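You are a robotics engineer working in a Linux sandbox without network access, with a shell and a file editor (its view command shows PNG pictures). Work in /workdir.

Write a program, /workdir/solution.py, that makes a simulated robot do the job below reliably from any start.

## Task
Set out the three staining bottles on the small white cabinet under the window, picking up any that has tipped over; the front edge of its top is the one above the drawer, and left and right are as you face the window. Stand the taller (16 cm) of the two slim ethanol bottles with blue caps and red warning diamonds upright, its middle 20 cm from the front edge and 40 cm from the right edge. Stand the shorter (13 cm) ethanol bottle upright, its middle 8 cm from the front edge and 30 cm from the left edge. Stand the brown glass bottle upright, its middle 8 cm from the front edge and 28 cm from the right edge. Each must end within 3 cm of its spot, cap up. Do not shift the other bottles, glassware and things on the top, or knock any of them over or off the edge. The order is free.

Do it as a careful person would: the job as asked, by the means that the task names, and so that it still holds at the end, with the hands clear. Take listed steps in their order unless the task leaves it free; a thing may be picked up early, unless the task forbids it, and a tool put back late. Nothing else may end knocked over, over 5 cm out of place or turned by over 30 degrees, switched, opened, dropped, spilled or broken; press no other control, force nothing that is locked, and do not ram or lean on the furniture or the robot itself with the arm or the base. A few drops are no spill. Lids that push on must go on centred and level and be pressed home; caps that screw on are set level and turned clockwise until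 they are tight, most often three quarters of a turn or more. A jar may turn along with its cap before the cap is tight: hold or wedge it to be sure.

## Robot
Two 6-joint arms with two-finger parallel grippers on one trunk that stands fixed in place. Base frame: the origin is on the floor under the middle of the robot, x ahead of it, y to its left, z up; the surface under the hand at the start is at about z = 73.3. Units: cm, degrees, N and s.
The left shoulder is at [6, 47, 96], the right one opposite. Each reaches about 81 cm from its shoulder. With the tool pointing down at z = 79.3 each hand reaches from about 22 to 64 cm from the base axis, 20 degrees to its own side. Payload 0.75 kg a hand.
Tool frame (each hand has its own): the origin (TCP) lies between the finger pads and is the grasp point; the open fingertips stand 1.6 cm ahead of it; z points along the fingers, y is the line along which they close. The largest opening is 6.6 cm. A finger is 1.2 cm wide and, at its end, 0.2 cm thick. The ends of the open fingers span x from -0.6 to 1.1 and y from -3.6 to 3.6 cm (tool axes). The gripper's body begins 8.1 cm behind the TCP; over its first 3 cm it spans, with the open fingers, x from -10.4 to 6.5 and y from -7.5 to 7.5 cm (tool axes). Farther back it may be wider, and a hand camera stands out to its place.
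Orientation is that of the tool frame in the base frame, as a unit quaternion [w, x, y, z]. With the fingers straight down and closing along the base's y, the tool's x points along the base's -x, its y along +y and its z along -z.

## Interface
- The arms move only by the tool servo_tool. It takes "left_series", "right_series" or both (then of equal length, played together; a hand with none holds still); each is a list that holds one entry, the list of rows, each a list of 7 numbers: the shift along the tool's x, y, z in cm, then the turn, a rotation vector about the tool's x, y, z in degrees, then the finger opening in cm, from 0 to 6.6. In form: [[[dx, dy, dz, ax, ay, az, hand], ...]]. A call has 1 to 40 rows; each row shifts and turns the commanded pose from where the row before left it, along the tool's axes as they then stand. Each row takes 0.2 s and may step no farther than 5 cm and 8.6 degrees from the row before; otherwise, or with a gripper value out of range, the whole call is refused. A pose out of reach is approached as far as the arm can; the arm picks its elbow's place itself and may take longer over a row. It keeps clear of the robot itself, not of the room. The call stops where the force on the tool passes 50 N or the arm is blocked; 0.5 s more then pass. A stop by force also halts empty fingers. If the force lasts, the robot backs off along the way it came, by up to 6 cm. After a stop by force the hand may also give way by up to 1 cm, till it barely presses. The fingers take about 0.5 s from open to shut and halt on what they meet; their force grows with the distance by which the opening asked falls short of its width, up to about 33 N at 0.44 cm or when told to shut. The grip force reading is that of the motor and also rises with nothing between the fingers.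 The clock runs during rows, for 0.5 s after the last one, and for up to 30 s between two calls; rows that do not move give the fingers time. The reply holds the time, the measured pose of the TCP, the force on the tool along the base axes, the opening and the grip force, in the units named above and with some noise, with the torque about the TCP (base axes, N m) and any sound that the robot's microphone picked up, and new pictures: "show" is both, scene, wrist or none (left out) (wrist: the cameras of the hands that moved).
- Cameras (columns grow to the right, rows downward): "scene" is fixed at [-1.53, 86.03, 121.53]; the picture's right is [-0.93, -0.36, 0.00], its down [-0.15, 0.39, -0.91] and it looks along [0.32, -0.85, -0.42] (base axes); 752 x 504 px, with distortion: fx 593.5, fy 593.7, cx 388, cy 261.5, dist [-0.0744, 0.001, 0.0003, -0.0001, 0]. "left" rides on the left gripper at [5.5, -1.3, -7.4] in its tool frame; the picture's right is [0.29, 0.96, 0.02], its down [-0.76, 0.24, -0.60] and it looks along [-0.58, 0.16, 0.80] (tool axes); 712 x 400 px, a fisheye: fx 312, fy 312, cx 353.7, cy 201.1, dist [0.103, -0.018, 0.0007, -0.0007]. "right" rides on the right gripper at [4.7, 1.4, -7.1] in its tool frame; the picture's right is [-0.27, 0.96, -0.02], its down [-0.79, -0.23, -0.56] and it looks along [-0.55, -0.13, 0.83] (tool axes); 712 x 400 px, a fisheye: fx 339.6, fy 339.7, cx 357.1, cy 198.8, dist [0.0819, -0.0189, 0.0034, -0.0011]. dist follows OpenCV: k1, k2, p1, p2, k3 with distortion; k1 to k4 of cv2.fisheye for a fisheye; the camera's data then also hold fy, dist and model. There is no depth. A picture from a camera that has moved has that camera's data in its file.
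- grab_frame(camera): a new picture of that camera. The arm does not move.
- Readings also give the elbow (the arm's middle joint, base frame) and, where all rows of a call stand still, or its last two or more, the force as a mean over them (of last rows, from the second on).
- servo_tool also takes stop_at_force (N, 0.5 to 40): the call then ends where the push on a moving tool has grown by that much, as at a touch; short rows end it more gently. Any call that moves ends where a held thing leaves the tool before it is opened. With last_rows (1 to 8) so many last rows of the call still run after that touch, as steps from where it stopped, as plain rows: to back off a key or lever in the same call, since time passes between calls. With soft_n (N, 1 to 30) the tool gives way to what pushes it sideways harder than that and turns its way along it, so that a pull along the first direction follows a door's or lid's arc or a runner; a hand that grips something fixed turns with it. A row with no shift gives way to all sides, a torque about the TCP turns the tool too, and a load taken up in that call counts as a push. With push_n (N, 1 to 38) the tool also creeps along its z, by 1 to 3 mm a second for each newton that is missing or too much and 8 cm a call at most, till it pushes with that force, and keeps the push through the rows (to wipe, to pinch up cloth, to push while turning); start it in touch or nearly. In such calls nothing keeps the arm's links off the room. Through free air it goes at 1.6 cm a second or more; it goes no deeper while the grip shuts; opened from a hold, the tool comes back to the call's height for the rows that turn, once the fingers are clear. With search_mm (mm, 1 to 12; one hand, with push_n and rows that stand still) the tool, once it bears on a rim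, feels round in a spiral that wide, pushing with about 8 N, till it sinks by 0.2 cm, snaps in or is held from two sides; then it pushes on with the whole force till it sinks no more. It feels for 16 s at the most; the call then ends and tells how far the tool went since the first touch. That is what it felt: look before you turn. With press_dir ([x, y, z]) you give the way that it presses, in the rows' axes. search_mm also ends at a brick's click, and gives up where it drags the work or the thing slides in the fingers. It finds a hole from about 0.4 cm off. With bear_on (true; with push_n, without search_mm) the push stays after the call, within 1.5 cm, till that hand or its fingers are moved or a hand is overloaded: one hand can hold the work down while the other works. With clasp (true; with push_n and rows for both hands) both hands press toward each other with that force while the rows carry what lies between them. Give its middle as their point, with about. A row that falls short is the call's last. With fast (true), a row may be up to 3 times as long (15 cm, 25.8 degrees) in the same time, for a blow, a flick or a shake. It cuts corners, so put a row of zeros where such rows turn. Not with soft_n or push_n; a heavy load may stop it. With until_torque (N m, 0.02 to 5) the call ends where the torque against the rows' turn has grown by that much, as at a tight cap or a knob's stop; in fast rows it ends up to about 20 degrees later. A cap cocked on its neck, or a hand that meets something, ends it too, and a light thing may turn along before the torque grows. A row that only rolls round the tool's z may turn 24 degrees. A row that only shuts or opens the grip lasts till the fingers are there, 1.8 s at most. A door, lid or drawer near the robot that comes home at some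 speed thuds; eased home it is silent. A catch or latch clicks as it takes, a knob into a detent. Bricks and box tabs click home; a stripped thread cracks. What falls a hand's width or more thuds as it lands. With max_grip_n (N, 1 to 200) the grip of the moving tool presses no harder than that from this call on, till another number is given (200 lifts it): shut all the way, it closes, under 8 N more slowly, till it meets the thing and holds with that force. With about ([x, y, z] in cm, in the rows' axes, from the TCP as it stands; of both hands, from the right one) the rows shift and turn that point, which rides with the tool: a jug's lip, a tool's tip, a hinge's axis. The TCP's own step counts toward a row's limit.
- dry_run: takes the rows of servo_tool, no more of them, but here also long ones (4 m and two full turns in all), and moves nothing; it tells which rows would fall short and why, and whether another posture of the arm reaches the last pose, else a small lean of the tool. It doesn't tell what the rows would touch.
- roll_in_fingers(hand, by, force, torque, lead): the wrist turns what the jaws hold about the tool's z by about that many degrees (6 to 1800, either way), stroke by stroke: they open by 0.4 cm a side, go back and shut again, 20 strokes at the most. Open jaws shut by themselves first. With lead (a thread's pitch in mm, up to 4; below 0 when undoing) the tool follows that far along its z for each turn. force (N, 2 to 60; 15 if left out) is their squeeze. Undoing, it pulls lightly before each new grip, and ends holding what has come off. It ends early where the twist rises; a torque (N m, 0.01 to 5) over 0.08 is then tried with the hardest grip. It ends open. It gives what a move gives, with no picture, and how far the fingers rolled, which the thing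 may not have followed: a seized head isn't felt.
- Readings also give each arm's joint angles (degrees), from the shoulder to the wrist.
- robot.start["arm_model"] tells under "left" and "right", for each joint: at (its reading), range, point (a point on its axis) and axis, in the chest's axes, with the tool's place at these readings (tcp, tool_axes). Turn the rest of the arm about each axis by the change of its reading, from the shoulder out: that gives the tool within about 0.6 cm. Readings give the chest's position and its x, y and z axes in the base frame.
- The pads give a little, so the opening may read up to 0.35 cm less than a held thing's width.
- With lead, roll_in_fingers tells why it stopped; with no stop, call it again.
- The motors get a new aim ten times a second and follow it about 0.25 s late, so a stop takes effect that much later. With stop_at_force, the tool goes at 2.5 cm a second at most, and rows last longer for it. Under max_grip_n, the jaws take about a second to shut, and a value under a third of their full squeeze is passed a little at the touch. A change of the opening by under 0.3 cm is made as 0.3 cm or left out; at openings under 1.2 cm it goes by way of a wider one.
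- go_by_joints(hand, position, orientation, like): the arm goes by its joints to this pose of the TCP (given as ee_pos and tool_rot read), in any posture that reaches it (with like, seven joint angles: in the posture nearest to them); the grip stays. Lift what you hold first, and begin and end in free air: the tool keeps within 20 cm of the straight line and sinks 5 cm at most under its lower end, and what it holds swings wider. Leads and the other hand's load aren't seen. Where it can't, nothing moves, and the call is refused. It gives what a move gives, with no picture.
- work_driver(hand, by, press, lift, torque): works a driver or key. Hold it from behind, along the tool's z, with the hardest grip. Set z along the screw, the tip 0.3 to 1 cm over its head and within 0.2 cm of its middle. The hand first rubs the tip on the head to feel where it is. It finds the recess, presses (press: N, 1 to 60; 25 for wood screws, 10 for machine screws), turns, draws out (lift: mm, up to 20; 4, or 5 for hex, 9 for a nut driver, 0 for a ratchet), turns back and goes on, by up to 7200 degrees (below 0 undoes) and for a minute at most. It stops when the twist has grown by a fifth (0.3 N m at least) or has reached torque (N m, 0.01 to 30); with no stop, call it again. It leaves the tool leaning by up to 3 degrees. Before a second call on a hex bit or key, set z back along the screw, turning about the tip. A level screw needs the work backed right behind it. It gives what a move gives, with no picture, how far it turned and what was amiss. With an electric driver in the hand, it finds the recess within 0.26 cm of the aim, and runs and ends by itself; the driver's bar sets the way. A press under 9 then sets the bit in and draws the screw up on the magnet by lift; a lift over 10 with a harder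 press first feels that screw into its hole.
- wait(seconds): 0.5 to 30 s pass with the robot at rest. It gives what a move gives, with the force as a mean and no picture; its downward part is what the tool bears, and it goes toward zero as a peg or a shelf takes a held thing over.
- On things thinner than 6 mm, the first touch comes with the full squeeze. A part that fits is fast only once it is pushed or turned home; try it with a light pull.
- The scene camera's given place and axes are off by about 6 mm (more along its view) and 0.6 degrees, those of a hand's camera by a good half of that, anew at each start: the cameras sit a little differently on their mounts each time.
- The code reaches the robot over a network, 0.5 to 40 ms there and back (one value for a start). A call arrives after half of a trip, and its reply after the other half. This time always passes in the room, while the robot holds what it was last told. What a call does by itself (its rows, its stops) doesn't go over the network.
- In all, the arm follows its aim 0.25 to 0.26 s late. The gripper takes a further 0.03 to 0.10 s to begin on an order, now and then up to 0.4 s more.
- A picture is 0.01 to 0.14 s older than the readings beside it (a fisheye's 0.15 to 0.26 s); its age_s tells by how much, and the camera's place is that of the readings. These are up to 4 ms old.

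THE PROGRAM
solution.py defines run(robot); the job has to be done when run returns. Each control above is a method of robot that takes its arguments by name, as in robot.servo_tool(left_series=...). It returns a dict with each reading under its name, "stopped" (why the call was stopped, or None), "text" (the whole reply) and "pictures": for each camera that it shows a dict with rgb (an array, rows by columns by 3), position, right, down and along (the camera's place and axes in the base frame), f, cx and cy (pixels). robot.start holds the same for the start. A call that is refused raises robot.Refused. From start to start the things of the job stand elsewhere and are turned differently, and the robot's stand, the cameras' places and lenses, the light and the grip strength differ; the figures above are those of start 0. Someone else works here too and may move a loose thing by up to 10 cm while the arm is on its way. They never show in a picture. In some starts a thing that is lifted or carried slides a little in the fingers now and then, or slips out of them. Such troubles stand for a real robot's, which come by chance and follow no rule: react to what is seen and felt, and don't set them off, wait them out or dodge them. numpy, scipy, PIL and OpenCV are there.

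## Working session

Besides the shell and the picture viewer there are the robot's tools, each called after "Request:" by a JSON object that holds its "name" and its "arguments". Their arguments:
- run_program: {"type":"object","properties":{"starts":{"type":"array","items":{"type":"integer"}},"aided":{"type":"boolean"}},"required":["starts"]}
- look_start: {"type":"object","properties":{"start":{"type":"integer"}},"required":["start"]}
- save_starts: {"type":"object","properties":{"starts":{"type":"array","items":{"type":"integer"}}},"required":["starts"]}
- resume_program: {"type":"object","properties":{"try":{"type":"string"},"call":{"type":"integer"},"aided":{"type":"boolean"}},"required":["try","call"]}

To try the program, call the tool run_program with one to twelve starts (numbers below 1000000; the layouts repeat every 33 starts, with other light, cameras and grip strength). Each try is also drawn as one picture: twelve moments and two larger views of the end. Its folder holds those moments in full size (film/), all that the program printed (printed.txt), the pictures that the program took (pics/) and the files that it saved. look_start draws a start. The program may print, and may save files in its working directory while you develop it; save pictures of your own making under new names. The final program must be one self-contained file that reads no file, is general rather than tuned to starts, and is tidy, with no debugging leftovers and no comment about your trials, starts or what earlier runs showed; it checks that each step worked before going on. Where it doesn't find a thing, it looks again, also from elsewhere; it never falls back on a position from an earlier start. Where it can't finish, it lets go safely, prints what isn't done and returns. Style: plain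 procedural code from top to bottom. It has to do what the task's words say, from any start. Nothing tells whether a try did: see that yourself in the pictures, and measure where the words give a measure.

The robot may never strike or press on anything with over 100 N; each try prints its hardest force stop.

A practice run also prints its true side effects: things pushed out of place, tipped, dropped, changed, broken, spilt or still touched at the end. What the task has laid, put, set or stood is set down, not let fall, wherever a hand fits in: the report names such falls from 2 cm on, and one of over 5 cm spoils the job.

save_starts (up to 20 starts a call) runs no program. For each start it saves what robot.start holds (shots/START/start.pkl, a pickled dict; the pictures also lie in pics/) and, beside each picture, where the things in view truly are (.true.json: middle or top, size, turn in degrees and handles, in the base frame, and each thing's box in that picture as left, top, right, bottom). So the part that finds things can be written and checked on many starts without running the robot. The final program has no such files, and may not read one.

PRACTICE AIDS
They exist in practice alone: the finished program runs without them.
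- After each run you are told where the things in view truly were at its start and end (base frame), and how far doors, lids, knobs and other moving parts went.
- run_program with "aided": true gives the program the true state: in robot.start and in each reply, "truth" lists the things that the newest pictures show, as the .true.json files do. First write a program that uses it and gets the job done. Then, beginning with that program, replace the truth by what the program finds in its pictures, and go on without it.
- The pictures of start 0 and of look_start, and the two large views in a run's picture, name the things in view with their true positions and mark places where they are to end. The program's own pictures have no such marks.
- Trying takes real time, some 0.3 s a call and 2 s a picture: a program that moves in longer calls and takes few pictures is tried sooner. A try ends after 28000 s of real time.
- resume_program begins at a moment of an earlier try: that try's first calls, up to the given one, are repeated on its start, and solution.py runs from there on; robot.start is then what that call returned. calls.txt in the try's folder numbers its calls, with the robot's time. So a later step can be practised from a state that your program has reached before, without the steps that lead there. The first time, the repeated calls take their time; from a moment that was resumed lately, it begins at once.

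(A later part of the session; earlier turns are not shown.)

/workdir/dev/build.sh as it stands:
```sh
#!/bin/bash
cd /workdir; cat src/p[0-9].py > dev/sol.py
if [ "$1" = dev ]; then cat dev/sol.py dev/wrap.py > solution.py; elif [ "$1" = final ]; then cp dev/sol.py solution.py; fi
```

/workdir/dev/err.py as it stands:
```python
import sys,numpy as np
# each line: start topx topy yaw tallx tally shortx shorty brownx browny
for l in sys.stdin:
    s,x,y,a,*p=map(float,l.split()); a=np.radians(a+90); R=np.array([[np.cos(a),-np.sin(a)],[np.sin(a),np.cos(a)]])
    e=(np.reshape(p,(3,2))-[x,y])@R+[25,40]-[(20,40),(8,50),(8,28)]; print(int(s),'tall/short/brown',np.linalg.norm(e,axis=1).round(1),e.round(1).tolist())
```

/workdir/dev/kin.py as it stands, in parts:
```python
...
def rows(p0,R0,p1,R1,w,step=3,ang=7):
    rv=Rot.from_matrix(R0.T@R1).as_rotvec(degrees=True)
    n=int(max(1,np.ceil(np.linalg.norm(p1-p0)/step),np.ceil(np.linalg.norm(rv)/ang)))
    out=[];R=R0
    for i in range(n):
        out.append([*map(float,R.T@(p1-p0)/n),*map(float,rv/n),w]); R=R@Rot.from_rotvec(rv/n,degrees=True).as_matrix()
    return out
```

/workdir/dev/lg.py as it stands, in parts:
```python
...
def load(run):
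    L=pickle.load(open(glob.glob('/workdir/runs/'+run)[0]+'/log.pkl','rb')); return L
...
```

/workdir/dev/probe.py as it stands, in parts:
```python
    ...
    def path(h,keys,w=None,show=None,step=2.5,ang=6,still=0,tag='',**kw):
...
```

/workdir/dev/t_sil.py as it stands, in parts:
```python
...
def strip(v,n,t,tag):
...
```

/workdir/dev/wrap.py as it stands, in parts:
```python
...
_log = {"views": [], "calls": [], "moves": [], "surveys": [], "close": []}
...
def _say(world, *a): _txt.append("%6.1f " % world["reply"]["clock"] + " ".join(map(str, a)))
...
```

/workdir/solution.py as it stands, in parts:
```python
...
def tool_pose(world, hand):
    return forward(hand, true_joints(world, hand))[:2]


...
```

```bash
cd /workdir/dev; export OMP_NUM_THREADS=1; grep -h SURVEY ../runs/020_start93/trace.txt | head -1; python err.py <<'EOF'
55 59.8 4.8 -89 54.3 4.8 42.1 14.0 42.9 -7.4
90 53.4 2.7 -85 47.6 2.1 35.2 11.2 37.4 -10.4
91 55.2 1.6 -92 50.6 2.0 38.7 12.1 37.8 -9.7
92 58.5 -3.7 -90 53.2 -3.9 41.4 6.3 41.2 -15.6
94 54.8 3.5 -89 48.3 2.8 37.2 12.8 37.8 -8.4
95 57.3 -2.0 -97 51.7 -2.3 41.1 9.7 39.2 -12.0
96 59.0 -0.3 -90 53.6 -0.4 41.4 9.8 42.0 -12.1
EOF
python sumr.py 019; python sumr.py 020; python t_put.py 019; grep -h " plan " ../runs/020*/trace.txt | grep tall | cut -c1-100
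```

```text
  32.2 SURVEY top [54.13  1.36 73.82 -3.12] missing set()
55 tall/short/brown [0.5 0.7 0.1] [[-0.5, 0.1], [-0.5, -0.5], [-0.1, 0.1]]
90 tall/short/brown [0.8 0.4 0.4] [[-0.8, -0.1], [-0.4, 0.1], [-0.1, 0.3]]
91 tall/short/brown [0.5 0.2 0.1] [[0.4, 0.2], [0.1, -0.1], [0.0, 0.1]]
92 tall/short/brown [0.4 0.1 0.3] [[-0.3, -0.2], [-0.1, 0.0], [-0.3, 0.1]]
94 tall/short/brown [1.6 0.6 0.4] [[-1.5, -0.6], [-0.4, -0.4], [-0.2, 0.4]]
95 tall/short/brown [1.1 0.6 0.3] [[-0.5, -1.0], [-0.5, -0.4], [0.3, -0.1]]
96 tall/short/brown [0.4 0.6 0.2] [[-0.4, -0.1], [-0.6, 0.1], [0.0, 0.2]]
019_start55 settles 2 views 60 192 tle/carry [-0.2, -0.2, -1.7] | 195 tle/carry [0.0, -0.1, 1.5] | 89 close5 stra tall  [-0.3, -0.1, -1.1] 4deg | 199 close11 stra brown [-0.1, -0.0, -2.0] 2deg
020_start90 settles 2 views 72 66 close0 take tall  NONE | 170 close6 stra tall  [-1.0, -0.3, 0.4] 7deg | 65.6 -> take_hold None
020_start91 settles 2 views 60 
020_start92 settles 4 views 72 65 close0 take tall  NONE | 64.8 -> take_hold None
020_start93 settles 7 views 60 
020_start94 settles 6 views 60 100 close5 stra tall  [-0.3, -0.1, 0.5] 6deg
020_start95 settles 2 views 60 204 tle/carry [-0.2, -0.1, -0.8]
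020_start96 settles 6 views 60 322 close17 stra short [-0.2, -0.1, -1.4] 4deg
019 55 t r q [56 62 31] err [-0.3  0.2] z [1.2] open [-0.0, -0.1]
019 55 b r q [43 88 76] err [-0.   0.2] z [1.3] open [-0.1, -0.2]
019 55 s l q [36 96 56] err [-0.3 -0.4] z [1.7] open [0.0, 0.1]
020 90 t r q [54 79 47] err [-0.7 -0.1] z [0.5] open [-0.2, -0.2]
020 90 b r q [41 93 80] err [0.  0.2] z [1.8] open [-0.0, -0.0]
020 90 s l q [29 97 49] err [-0.2 -0. ] z [1.4] open [-0.0, -0.0]
020 91 t r q [60 80 58] err [0.6 0.3] z [0.6] open [0.0, -0.0]
020 91 b r q [38 95 77] err [0.2 0. ] z [1.5] open [-0.1, -0.1]
020 91 s l q [36 87 56] err [ 0.2 -0. ] z [1.7] open [-0.1, -0.1]
020 92 t r q [60 77 64] err [-0.1 -0.1] z [1.4] open [0.0, 0.0]
020 92 b r q [ 36 100  75] err [-0.1 -0. ] z [1.6] open [0.0, 0.0]
020 92 s l q [39 81 46] err [ 0.1 -0. ] z [1.5] open [-0.2, -0.2]
020 93 t r q [59 79 61] err [ 0.1 -0. ] z [0.6] open [0.0, -0.0]
020 93 b r q [38 98 77] err [0.3 0. ] z [1.4] open [-0.0, -0.0]
020 93 s l q [33 99 57] err [ 0.4 -0.3] z [1.7] open [-0.1, -0.2]
020 94 t r q [59 77 54] err [-1.3 -0.5] z [0.9] open [-0.1, -0.1]
020 94 b r q [43 90 80] err [-0.1  0.3] z [1.7] open [0.2, 0.2]
020 94 s l q [37 95 62] err [-0.3 -0.3] z [1.4] open [-0.0, -0.1]
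020 95 t r q [63 81 66] err [-0.1 -0.8] z [0.7] open [-0.0, -0.0]
020 95 b r q [39 98 74] err [ 0.3 -0.1] z [1.9] open [-0.0, -0.0]
020 95 s l q [41 91 56] err [-0.3 -0.1] z [0.9] open [-0.0, -0.0]
020 96 t r q [62 76 62] err [-0.3 -0.2] z [1.0] open [0.1, -0.0]
020 96 b r q [42 90 81] err [0.2 0.1] z [1.6] open [-0.0, -0.1]
020 96 s l q [34 90 51] err [-0.5  0. ] z [1.2] open [-0.1, -0.1]
  32.6 plan tall ethanol bottle right spot cost 0.9 clear 2.5 pitch 90 held 10.2 off 0.1
 103.0 plan tall ethanol bottle right spot cost 1.0 clear 1.2 pitch 83 held 9.5 off 0.0
  31.5 plan tall ethanol bottle right spot cost 1.0 clear 1.4 pitch 86 held 9.4 off 0.0
  31.8 plan tall ethanol bottle right spot cost 2.0 clear 1.4 pitch 102 held 9.5 off 0.0
 101.4 plan tall ethanol bottle right spot cost 0.7 clear 3.3 pitch 90 held 9.6 off 0.0
  32.2 plan tall ethanol bottle right spot cost 0.8 clear 2.6 pitch 89 held 9.7 off 0.0
  31.7 plan tall ethanol bottle right spot cost 1.1 clear 1.9 pitch 91 held 10.3 off 0.1
  31.3 plan tall ethanol bottle right spot cost 2.2 clear 1.5 pitch 98 held 9.2 off 0.2
  32.3 plan tall ethanol bottle right spot cost 1.4 clear 1.6 pitch 96 held 9.7 off 0.0
```

```bash
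cd /workdir/dev; export OMP_NUM_THREADS=1; cat v_close.py; python v_close.py 020_start94:5 020_start90:6 020_start95:5 017_start88:5; grep -E "CLOSE stra|straighten|set_down|opening" ../runs/020_start94/trace.txt | head -14 | cut -c1-160
```

```text
from lg import *
ims=[]
for a in sys.argv[1:]:
    run,ks=a.split(':'); L=load(run)
    for k in eval('['+ks+']'):
        c=L['close'][k]; rec=L['views'][c['view']]; w=world(L,rec['fit']); v=dict(view(w,rec),detail=3); im=show(v)
        draw(im,c['name'],c['before'],v,(0,0,255))
        if c['after'] is not None: draw(im,c['name'],c['after'],v,(0,255,0))
        cv2.putText(im,'%s %d %s'%(run,k,c['tag']),(5,15),0,.5,(0,255,255)); ims.append(im)
montage(ims,2,'../view/a.jpg',1)
  83.3 opening 4.8 w 4.79 F 0.1 z 2.33 
  84.5 opening 0.0 w 3.88 F 32.9 z 2.32 
 100.0 CLOSE straighten tall ethanol bottle ('end', [-0.28, -0.12, 0.54], 'axis', [-5.3, -2.4, -0.3])
 103.2 move_bottle/straighten r z 11.54 err [ 0.15  0.02 -0.19] lead [ 0.3 -2.6  0.9  0.1  0.1  0.7] w 3.88 
 105.2 move_bottle/set_down r z 11.17 err [0.01 0.28 0.03] lead [ 0.2  0.1  0.3 -0.3  0.3  0.7] w 3.88 
 106.5 move_bottle/set_down r z 10.68 err [ 0.14  0.02 -0.09] lead [-0.1  0.2  0.9 -0.4  0.5  0.6] w 3.88 
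 107.7 move_bottle/set_down r z 10.65 err [0.13 0.01 0.38] lead [ 0.3  0.8  0.9 -0.6  0.6  1.1] w 3.88 
 108.6 move_bottle/set_down r z 10.66 err [ 0.07 -0.    0.4 ] lead [ 0.3  1.1  0.9 -0.7  0.4  1.5] w 3.88 
 110.5 opening 4.6 w 4.58 F 0.0 z 10.52 
 111.6 opening 6.6 w 6.58 F 0.1 z 10.52 
 205.3 opening 3.5 w 3.46 F 0.1 z 15.36 
 206.5 opening 0.0 w 2.94 F 32.9 z 15.36 
 213.8 CLOSE straighten brown bottle ('end', [-0.08, 0.03, -0.15], 'axis', [0.6, -0.3, -0.0])
 216.2 move_bottle/straighten r z 16.91 err [-0.06 -0.03 -0.09] lead [ 0.3 -2.6 -0.3 -0.5  0.3  0.1] w 2.94 
```

View /workdir/view/a.jpg

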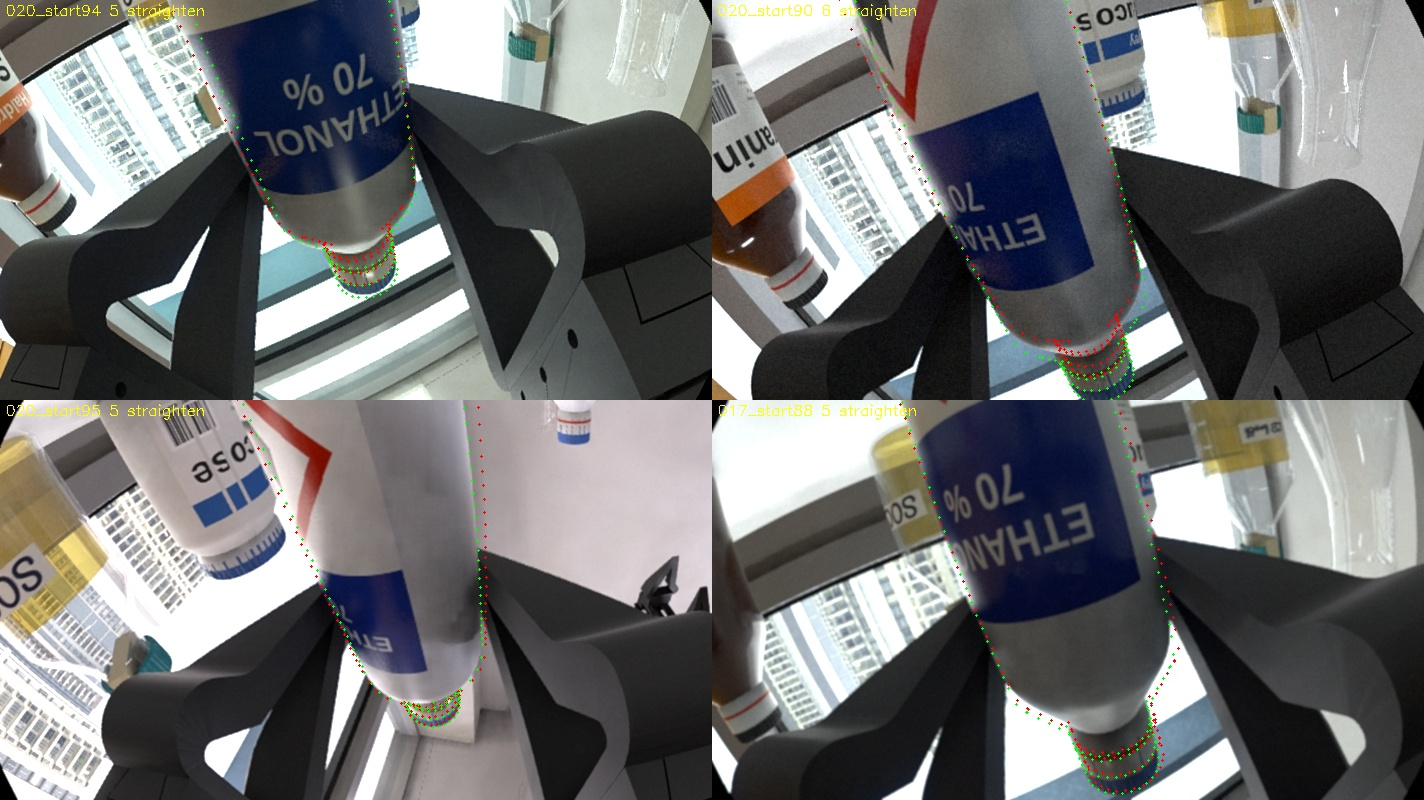

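```bash
cd /workdir/dev; python - <<'EOF'
import json,glob
f=sorted(glob.glob('../shots/*/pics/*scene*.true.json'))[0]
print(str(json.load(open(f)))[:700])
EOF
cat >> wrap.py <<'EOF'
_set_opening = set_opening
def _truth(w, hand, tag):
    if "truth" not in w["robot"].start: return
    try:
        T = w["robot"].grab_frame(camera="scene")["truth"]; tcp = tool_pose(w, hand)[0]
        _log.setdefault("truth", []).append((w["reply"]["clock"], tag, hand, tool_pose(w, hand), T))
    except Exception as e: _say(w, "truth failed", e)
def set_opening(w, hand, o):
    _truth(w, hand, "before %.1f" % o); r = _set_opening(w, hand, o); _truth(w, hand, "after %.1f" % o); return r
EOF
./build.sh dev; python -c "import ast;ast.parse(open('../solution.py').read())"
```

```text
{'time_s': 0.0, 'things': [{'name': 'ethanol bottle', 'centre': [49.9, -18.5, 75.6], 'size': [4.4, 4.4, 16.1], 'yaw': -84.0, 'tilt': 90, 'foot_top_z': [73.3, 77.8], 'box': [302, 220, 378, 246]}, {'name': 'window cabinet top', 'top': [53.0, 6.0, 73.3], 'size': [76.0, 46.0], 'yaw': -84.0}, {'name': 'ethanol bottle', 'centre': [37.7, 22.8, 79.9], 'size': [4.4, 4.4, 13.1], 'yaw': -72.0, 'tilt': 0, 'foot_top_z': [73.3, 86.4], 'box': [273, 271, 309, 362]}, {'name': 'reagent bottle', 'centre': [60.2, -10.3, 81.1], 'size': [6.6, 6.6, 15.5], 'yaw': 64.0, 'tilt': 0, 'foot_top_z': [73.3, 88.8], 'box': [257, 174, 293, 254]}, {'name': 'powder jar cap', 'centre': [36.1, -19.7, 74.2], 'size': [8.5, 8.5, 1.
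```

Request:
{"name": "run_program", "arguments": {"starts": [94,97,103,109,98], "aided": true}}

```text
start 94: the program ran to its end; ended at 370 s after 251 calls; force stops 0; side effects: none; picture: runs/021_start94/film.png
truly, at the start (base frame, cm): ethanol bottle middle [49.6, -19.5, 74.5], turned -83.0 degrees; window cabinet top top [54.8, 3.5, 72.4], turned -89.0 degrees; ethanol bottle middle [40.7, 21.3, 78.8], turned 131.0 degrees; reagent bottle middle [62.0, -12.3, 80.4], turned -114.0 degrees; powder jar cap middle [34.4, -21.1, 73.2], turned -90.0 degrees; conical flask middle [41.2, 33.2, 79.6], turned -89.0 degrees; glass beaker middle [64.4, -29.3, 78.7], turned -49.0 degrees; conical flask middle [51.8, 27.3, 81.5], turned -137.0 degrees; media bottle middle [69.8, 1.2, 81.3], turned -61.0 degrees; powder jar middle [68.6, 14.8, 79.8], turned -104.0 degrees
truly, at the end (base frame, cm): ethanol bottle middle [48.8, 2.9, 80.3], turned -83.0 degrees; window cabinet top top [54.8, 3.5, 72.4], turned -89.0 degrees; ethanol bottle middle [37.3, 12.5, 78.8], turned 116.0 degrees; reagent bottle middle [37.8, -8.4, 80.4], turned -121.0 degrees; conical flask middle [41.2, 33.2, 79.6], turned -89.0 degrees; powder jar cap middle [34.4, -21.1, 73.2], turned -90.0 degrees; conical flask middle [51.8, 27.3, 81.5], turned -137.0 degrees; glass beaker middle [64.4, -29.3, 78.7], turned -49.0 degrees; media bottle middle [67.2, 33.8, 83.7], turned -69.0 degrees
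truly, parts that move: window cabinet drawer slides from 0 (shut) to 380 (open) mm: 0 at the start, 0 to 0 on the way, 0 at the end
moves ['tr', 'br', 'sl'] 583s

start 97: the program ran to its end; ended at 480 s after 320 calls; force stops 0; side effects: none; picture: runs/021_start97/film.png
truly, at the start (base frame, cm): ethanol bottle middle [52.5, -19.5, 76.0], turned -100.0 degrees; window cabinet top top [57.9, 6.0, 73.8], turned -91.0 degrees; ethanol bottle middle [45.1, 23.8, 80.4], turned -49.0 degrees; reagent bottle middle [60.3, -7.1, 81.0], turned -58.0 degrees; conical flask middle [55.8, 17.5, 83.0], turned -34.0 degrees; powder jar cap middle [37.4, -16.7, 74.7], turned -127.0 degrees; conical flask middle [45.4, 36.2, 81.1], turned -91.0 degrees; powder jar middle [72.1, 16.8, 81.9], turned -106.0 degrees; media bottle middle [72.9, 3.7, 82.8], turned -78.0 degrees; media bottle middle [71.4, 35.8, 85.2], turned -71.0 degrees; glass beaker middle [64.3, -28.0, 80.2], turned -109.0 degrees; window cabinet drawer middle [48.3, 6.2, 58.2], slid to 0.0 (shut 0.0, open 38.0)
truly, at the end (base frame, cm): ethanol bottle middle [53.1, 6.2, 81.9], turned -23.0 degrees; window cabinet top top [57.9, 6.0, 73.8], turned -91.0 degrees; ethanol bottle middle [40.9, 16.1, 80.4], turned -31.0 degrees; reagent bottle middle [41.0, -5.4, 81.0], turned -67.0 degrees; conical flask middle [45.4, 36.2, 81.1], turned -91.0 degrees; powder jar cap middle [37.4, -16.7, 74.7], turned -127.0 degrees; conical flask middle [55.8, 17.5, 83.0], turned -34.0 degrees
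truly, parts that move: window cabinet drawer slides from 0 (shut) to 380 (open) mm: 0 at the start, 0 to 0 on the way, 0 at the end
moves ['br', 'sl', 'trnearer', 'tr'] 803s

start 103: the program ran to its end; ended at 345 s after 244 calls; force stops 0; side effects: none; picture: runs/021_start103/film.png
truly, at the start (base frame, cm): ethanol bottle middle [40.2, -22.3, 83.4], turned -87.0 degrees; window cabinet top top [57.7, 0.2, 73.8], turned -93.0 degrees; ethanol bottle middle [44.2, 19.7, 80.1], turned 126.0 degrees; reagent bottle middle [60.1, -20.9, 81.1], turned -169.0 degrees; powder jar cap middle [37.2, -23.1, 74.7], turned -56.0 degrees; conical flask middle [46.6, 30.9, 81.0], turned -93.0 degrees; conical flask middle [62.1, 19.0, 82.9], turned -103.0 degrees
truly, at the end (base frame, cm): ethanol bottle middle [52.4, 0.7, 81.6], turned -65.0 degrees; window cabinet top top [57.7, 0.2, 73.8], turned -93.0 degrees; ethanol bottle middle [41.6, 10.4, 80.1], turned 111.0 degrees; reagent bottle middle [40.0, -10.2, 81.1], turned -172.0 degrees; conical flask middle [46.6, 30.9, 81.0], turned -93.0 degrees; powder jar cap middle [38.0, -22.8, 74.7], turned -55.0 degrees; conical flask middle [62.1, 19.0, 82.9], turned -103.0 degrees
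truly, parts that move: window cabinet drawer slides from 0 (shut) to 380 (open) mm: 0 at the start, 0 to 0 on the way, 0 at the end
moves ['tr', 'br', 'sl'] 564s

start 109: the program ran to its end; ended at 352 s after 249 calls; force stops 0; side effects: none; picture: runs/021_start109/film.png
truly, at the start (base frame, cm): ethanol bottle middle [40.9, -19.4, 81.8], turned -88.0 degrees; window cabinet top top [56.0, 5.4, 72.5], turned -89.0 degrees; ethanol bottle middle [41.9, 24.1, 78.6], turned 160.0 degrees; reagent bottle middle [63.0, -10.0, 79.6], turned -148.0 degrees; powder jar cap middle [37.1, -18.5, 73.4], turned -67.0 degrees; conical flask middle [54.9, 22.7, 81.6], turned -100.0 degrees; conical flask middle [45.8, 36.2, 79.8], turned -129.0 degrees; powder jar middle [67.8, 17.4, 79.7], turned -107.0 degrees; media bottle middle [69.6, 35.8, 83.8], turned -95.0 degrees; media bottle middle [71.0, 3.3, 81.5], turned -99.0 degrees; glass beaker middle [67.7, -26.6, 78.9], turned -115.0 degrees; window cabinet drawer middle [41.2, 5.2, 56.8], slid to 5.09 (shut 0.0, open 38.0); wrapped label tape roll middle [31.8, -6.4, 53.6], turned 106.0 degrees; tip box middle [35.9, 5.5, 55.9], turned -90.0 degrees
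truly, at the end (base frame, cm): ethanol bottle middle [50.6, 5.3, 80.0], turned -111.0 degrees; window cabinet top top [56.0, 5.4, 72.5], turned -89.0 degrees; ethanol bottle middle [38.7, 15.0, 78.6], turned 146.0 degrees; reagent bottle middle [38.9, -6.5, 79.6], turned -166.0 degrees; conical flask middle [45.8, 36.2, 79.8], turned -129.0 degrees; powder jar cap middle [37.1, -18.5, 73.4], turned -67.0 degrees; conical flask middle [54.9, 22.7, 81.6], turned -100.0 degrees
truly, parts that move: window cabinet drawer slides from 0 (shut) to 380 (open) mm: 50.9 at the start, 50.9 to 50.9 on the way, 50.9 at the end
moves ['tr', 'br', 'sl'] 556s

start 98: the program ran to its end; ended at 481 s after 324 calls; force stops 0; side effects: none; picture: runs/021_start98/film.png
truly, at the start (base frame, cm): ethanol bottle middle [56.3, -19.9, 74.7], turned -79.0 degrees; window cabinet top top [59.8, 3.4, 72.6], turned -85.0 degrees; ethanol bottle middle [43.6, 19.7, 78.9], turned 100.0 degrees; reagent bottle middle [64.3, -12.9, 80.5], turned 10.0 degrees; powder jar cap middle [41.1, -23.1, 73.4], turned -142.0 degrees; conical flask middle [44.3, 32.2, 79.8], turned -85.0 degrees; conical flask middle [59.1, 22.8, 81.7], turned -80.0 degrees; glass beaker middle [71.2, -21.7, 78.9], turned -42.0 degrees; powder jar middle [72.8, 15.6, 80.8], turned -100.0 degrees
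truly, at the end (base frame, cm): ethanol bottle middle [53.3, 2.8, 80.4], turned -92.0 degrees; window cabinet top top [59.8, 3.4, 72.6], turned -85.0 degrees; ethanol bottle middle [41.6, 12.0, 78.9], turned 92.0 degrees; reagent bottle middle [44.3, -10.4, 80.5], turned -5.0 degrees; conical flask middle [44.3, 32.2, 79.8], turned -85.0 degrees; powder jar cap middle [41.1, -23.1, 73.4], turned -142.0 degrees; conical flask middle [59.1, 22.8, 81.7], turned -80.0 degrees
truly, parts that move: window cabinet drawer slides from 0 (shut) to 380 (open) mm: 0 at the start, 0 to 0 on the way, 0 at the end
moves ['br', 'sl', 'tropen space', 'tr'] 788s
```

```bash
cd /workdir/dev; export OMP_NUM_THREADS=1; cat > t_truth.py <<'EOF'
from lg import *
for r in sorted(glob.glob('../runs/'+sys.argv[1]+'*')):
    L=load(os.path.basename(r)); rows=[]
    for t,tag,h,(tcp,axes),T in L.get('truth',[]):
        T=T['things'] if isinstance(T,dict) else T
        B=[x for x in T if x['name'] in('ethanol bottle','reagent bottle')]
        b=min(B,key=lambda x:np.linalg.norm((np.array(x['centre'])-tcp)[:2])) if B else None
        lid=[x['centre'][:2] for x in T if 'cap' in x['name']]
        if b is None or np.linalg.norm((np.array(b['centre'])-tcp)[:2])>6: rows.append((t,tag,None,None,tcp,lid)); continue
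        rows.append((t,tag,np.array(b['centre']),b['tilt'],tcp,lid))
    for i in range(0,len(rows),8):
        g=rows[i:i+8]
        def d(a,b): return None if g[a][2] is None or g[b][2] is None else (g[b][2]-g[a][2]).round(1).tolist()
        if len(g)==8: print(r[8:],'%.0f'%g[0][0],'grip shift',d(0,3),'tilt',g[0][3],g[3][3],'| release shift',d(4,7),'tilt',g[4][3],g[5][3],g[7][3],'rel tcp',None if g[4][2] is None else (g[4][2]-g[4][4]).round(1).tolist(),'lid',g[0][5],g[3][5],g[4][5])
EOF
python t_truth.py 021; python sumr.py 021; grep -h " plan " ../runs/021_start9[78]/trace.txt | cut -c1-100
```

```text
021_start103 82 grip shift [0.0, -0.1, 0.0] tilt 0 0 | release shift [-0.6, -0.2, 0.0] tilt 3 0 0 rel tcp [-0.5, 0.0, -6.2] lid [[37.2, -23.1]] [[37.2, -23.1]] [[38.0, -22.8]]
021_start103 185 grip shift [0.0, 0.0, 0.0] tilt 0 0 | release shift [-0.1, 0.1, 0.0] tilt 1 0 0 rel tcp [0.0, 0.4, -6.2] lid [[38.0, -22.8]] [[38.0, -22.8]] [[38.0, -22.8]]
021_start103 289 grip shift [0.0, -0.1, 0.1] tilt 0 0 | release shift [0.0, -0.2, 0.0] tilt 1 0 0 rel tcp [0.2, -0.0, -1.4] lid [[38.0, -22.8]] [[38.0, -22.8]] [[38.0, -22.8]]
021_start109 81 grip shift [-0.1, 0.0, 0.0] tilt 0 0 | release shift [0.0, 0.0, 0.0] tilt 0 0 0 rel tcp [-0.4, 0.2, -3.5] lid [[37.1, -18.5]] [[37.2, -18.5]] [[37.1, -18.5]]
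021_start109 190 grip shift [0.0, -0.1, 0.0] tilt 0 0 | release shift [0.0, 0.0, 0.0] tilt 1 0 0 rel tcp [0.0, 0.1, -6.5] lid [[37.1, -18.5]] [[37.1, -18.5]] [[37.1, -18.5]]
021_start109 296 grip shift [0.2, -0.1, 0.0] tilt 0 0 | release shift [0.1, 0.0, 0.0] tilt 1 0 0 rel tcp [-0.5, 0.2, -2.2] lid [[37.1, -18.5]] [[37.1, -18.5]] [[37.1, -18.5]]
021_start94 84 grip shift [0.0, -0.1, 0.0] tilt 90 90 | release shift [-0.3, -0.3, 0.0] tilt 3 2 0 rel tcp [0.1, -0.3, -2.3] lid [[34.4, -21.1]] [[34.4, -21.1]] [[34.4, -21.1]]
021_start94 201 grip shift [0.0, 0.0, 0.0] tilt 0 0 | release shift [0.0, 0.0, 0.0] tilt 1 0 0 rel tcp [0.5, -0.1, -7.1] lid [[34.4, -21.1]] [[34.4, -21.1]] [[34.4, -21.1]]
021_start94 311 grip shift [0.1, -0.1, 0.0] tilt 0 0 | release shift [-0.1, -0.2, 0.0] tilt 2 0 0 rel tcp [0.4, -0.5, -1.8] lid [[34.4, -21.1]] [[34.4, -21.1]] [[34.4, -21.1]]
021_start97 87 grip shift [0.0, 0.0, 0.0] tilt 0 0 | release shift [0.0, 0.1, -0.1] tilt 2 0 0 rel tcp [-0.9, 0.0, -6.2] lid [[37.4, -16.7]] [[37.4, -16.7]] [[37.4, -16.7]]
021_start97 196 grip shift [0.1, 0.0, 0.0] tilt 0 0 | release shift [0.0, 0.0, 0.0] tilt 0 0 0 rel tcp [-1.0, 0.1, -2.1] lid [[37.4, -16.7]] [[37.4, -16.7]] [[37.4, -16.7]]
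021_start97 303 grip shift [0.0, 0.0, 0.1] tilt 90 90 | release shift [0.0, -0.1, -0.1] tilt 1 0 0 rel tcp [-1.0, -0.2, -2.9] lid [[37.4, -16.7]] [[37.4, -16.7]] [[37.4, -16.7]]
021_start97 422 grip shift [0.0, -0.1, 0.0] tilt 0 0 | release shift [0.0, 0.0, 0.0] tilt 0 0 0 rel tcp [-0.8, 0.0, -3.2] lid [[37.4, -16.7]] [[37.4, -16.7]] [[37.4, -16.7]]
021_start98 88 grip shift [0.0, 0.0, 0.0] tilt 0 0 | release shift [0.0, 0.0, -0.1] tilt 1 0 0 rel tcp [0.6, -0.4, -7.1] lid [[41.1, -23.1]] [[41.1, -23.1]] [[41.1, -23.1]]
021_start98 200 grip shift [-0.1, -0.2, 0.0] tilt 0 1 | release shift [0.0, 0.0, 0.0] tilt 0 0 0 rel tcp [-0.1, 0.4, -2.1] lid [[41.1, -23.1]] [[41.1, -23.1]] [[41.1, -23.1]]
021_start98 310 grip shift [0.0, 0.2, 0.0] tilt 90 90 | release shift [0.0, 0.1, 0.0] tilt 90 90 90 rel tcp [1.3, -1.2, -0.4] lid [[41.1, -23.1]] [[41.1, -23.1]] [[41.1, -23.1]]
021_start98 415 grip shift [-0.1, -0.1, 0.0] tilt 90 90 | release shift [-0.3, -0.1, 0.0] tilt 2 1 0 rel tcp [-0.3, -0.1, -3.7] lid [[41.1, -23.1]] [[41.1, -23.1]] [[41.1, -23.1]]
021_start103 settles 1 views 60 93 tle/carry [0.6, 0.2, 2.5] | 94 close5 stra tall  NONE | s0>1 lid 0.9
021_start109 settles 3 views 60 s2>3 small media 0.5
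021_start94 settles 5 views 60 100 close5 stra tall  [-0.6, -0.3, 0.4] 6deg | 184 close6 take brown [0.2, -0.2, -0.0] 5deg
021_start97 settles 4 views 77 436 /set_down [-0.1, -0.2, -0.8]
021_start98 settles 6 views 76 93 tle/carry [-0.4, 0.0, -1.9] | 404 take_hold [-0.3, 0.5, -0.6] | 420 tle/carry [-0.2, -0.4, -0.7]
  30.8 plan tall ethanol bottle right spot cost 3.2 clear 0.9 pitch 96 held 9.9 off 1.0
  30.8 plan tall ethanol bottle left spot cost 10.0 clear -10.0 pitch 88 held 10.8 off 0.0
  30.8 plan brown bottle right spot cost 0.5 clear 4.3 pitch 75 held 13.2 off 0.0
 145.4 plan tall ethanol bottle right spot cost 8.9 clear -10.0 pitch 97 held 11.1 off 1.0
 145.4 plan tall ethanol bottle left spot cost 14.2 clear -10.0 pitch 53 held 10.7 off 0.2
 145.4 plan short ethanol bottle left spot cost 0.3 clear 3.1 pitch 1 held 8.2 off 0.0
 253.0 plan tall ethanol bottle right spot cost 9.2 clear -10.0 pitch 97 held 11.0 off 0.6
 253.0 plan tall ethanol bottle left spot cost 14.5 clear -10.0 pitch 53 held 9.9 off 0.1
 253.0 plan tall ethanol bottle right nearer cost 3.1 clear 1.9 pitch 105 held 10.8 off 16.8
 374.6 plan tall ethanol bottle right spot cost 0.9 clear 2.4 pitch 65 held 11.2 off 0.0
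  31.7 plan tall ethanol bottle right spot cost 5.9 clear 0.0 pitch 98 held 9.3 off 1.3
  31.7 plan tall ethanol bottle left spot cost 10.8 clear -10.0 pitch 87 held 11.2 off 0.0
  31.7 plan brown bottle right spot cost 0.8 clear 1.2 pitch 72 held 14.7 off 0.0
 148.7 plan tall ethanol bottle right spot cost 10.2 clear -10.0 pitch 99 held 10.5 off 1.1
 148.7 plan tall ethanol bottle left spot cost 11.3 clear -10.0 pitch 81 held 10.7 off 0.0
 148.7 plan short ethanol bottle left spot cost 0.2 clear 3.2 pitch 6 held 7.8 off 0.0
 255.1 plan tall ethanol bottle right spot cost 12.0 clear -10.0 pitch 75 held 10.6 off 0.2
 255.1 plan tall ethanol bottle left spot cost 12.4 clear -10.0 pitch 75 held 9.9 off 0.1
 255.1 plan tall ethanol bottle right nearer cost 16.3 clear -10.0 pitch 52 held 9.1 off 2.3
 255.1 plan tall ethanol bottle left nearer cost 14.8 clear -10.0 pitch 71 held 9.5 off 3.7
 255.1 plan tall ethanol bottle right open space cost 2.0 clear 1.7 pitch 10 held 5.7 off 9.3
 367.8 plan tall ethanol bottle right spot cost 0.9 clear 2.3 pitch 67 held 11.2 off 0.1
```

```bash
cd /workdir/dev; export OMP_NUM_THREADS=1; grep -vE "CLOSE take|take_hold" ../runs/021_start103/trace.txt | sed -n 3,24p | cut -c1-150; python v_close.py 021_start103:4,5; grep -h "CLOSE straighten" ../runs/0*/trace.txt | grep -v brown | awk '{print}' | python -c "
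import sys,re
n=0
for l in sys.stdin:
    n+=1
    m=re.search(r'\[(.*?)\]',l)
    if not m or float(m.group(1).split(',')[2])<-0.6: print(l.strip()[:120])
print(n)"
```

```text
  31.0     tall ethanol bottle uv [ 9.54 16.88] foot 1.8 [ 0.    0.    1.   15.64  4.23]
  31.0     brown bottle uv [29.25 19.48] foot 0.1 [ 0.    0.    1.   14.59  6.17]
  31.0     short ethanol bottle uv [10.84 59.16] foot 0.0 [ 0.    0.    1.   12.59  4.21]
  31.0 plan tall ethanol bottle right spot cost 1.8 clear 1.2 pitch 59 held 9.9 off 0.0
  62.7 -> things_stayed True
  82.8 opening 4.7 w 4.69 F 0.1 z 11.72 
  84.5 opening 0.0 w 4.05 F 24.7 z 11.73 
  87.9 move_bottle/carry r z 15.82 err [0.08 0.14 0.18] lead [ 0.1 -0.6 -0.2  0.2  0.   0.2] w 2.62 
  92.7 move_bottle/carry r z 14.37 err [0.63 0.22 2.46] lead [ 0.1  2.1  0.4  0.4 -0.4  1.2] w 1.97 
  92.7 -> carry True
  93.7 CLOSE straighten tall ethanol bottle none
  95.9 move_bottle/set_down r z 14.43 err [0.07 0.04 0.44] lead [ 0.1  2.3  0.6  0.  -0.4  1.2] w 1.97 
  96.8 move_bottle/set_down r z 14.41 err [0.12 0.12 0.38] lead [ 0.1  2.4  0.9  0.6 -0.4  1.3] w 1.97 
  97.7 move_bottle/set_down r z 14.40 err [0.11 0.15 0.39] lead [ 0.1  2.4  1.3  0.9 -0.4  1.6] w 1.97 
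  99.8 opening 2.7 w 2.89 F 12.3 z 13.09 
 100.9 opening 6.6 w 6.6 F 0.0 z 12.19 
 103.6 move_bottle/withdraw r z 18.11 err [ 0.    0.01 -0.08] lead [ 0.1 -2.2 -0.2 -0.2  0.1  0.5] w 6.6 
 108.0 move_bottle/withdraw r z 32.36 err [ 0.16 -0.1  -0.27] lead [ 0.3 -0.7  0.3  0.1  0.3  0.2] w 6.6 
 137.2 SURVEY top [57.77  0.1  73.37 -3.48] missing set()
 137.2     tall ethanol bottle uv [20.3  40.61] foot -0.1 [ 0.    0.    1.06 15.53  4.17]
 137.2     brown bottle uv [29.25 19.47] foot 0.1 [ 0.    0.    1.   14.55  6.16]
 137.2     short ethanol bottle uv [10.85 59.18] foot 0.1 [ 0.    0.    0.94 12.57  4.19]
298.4 CLOSE straighten short ethanol bottle ('end', [0.31, -0.0, -1.1], 'axis', [-0.5, 0.1, 0.0]) [0.48 0.48 0.44 0.4 ]
89.0 CLOSE straighten tall ethanol bottle ('end', [-0.27, -0.08, -1.05], 'axis', [-3.8, -2.1, -0.1])
322.0 CLOSE straighten short ethanol bottle ('end', [-0.25, -0.14, -1.41], 'axis', [-3.2, -1.7, -0.1])
93.7 CLOSE straighten tall ethanol bottle none
77
```

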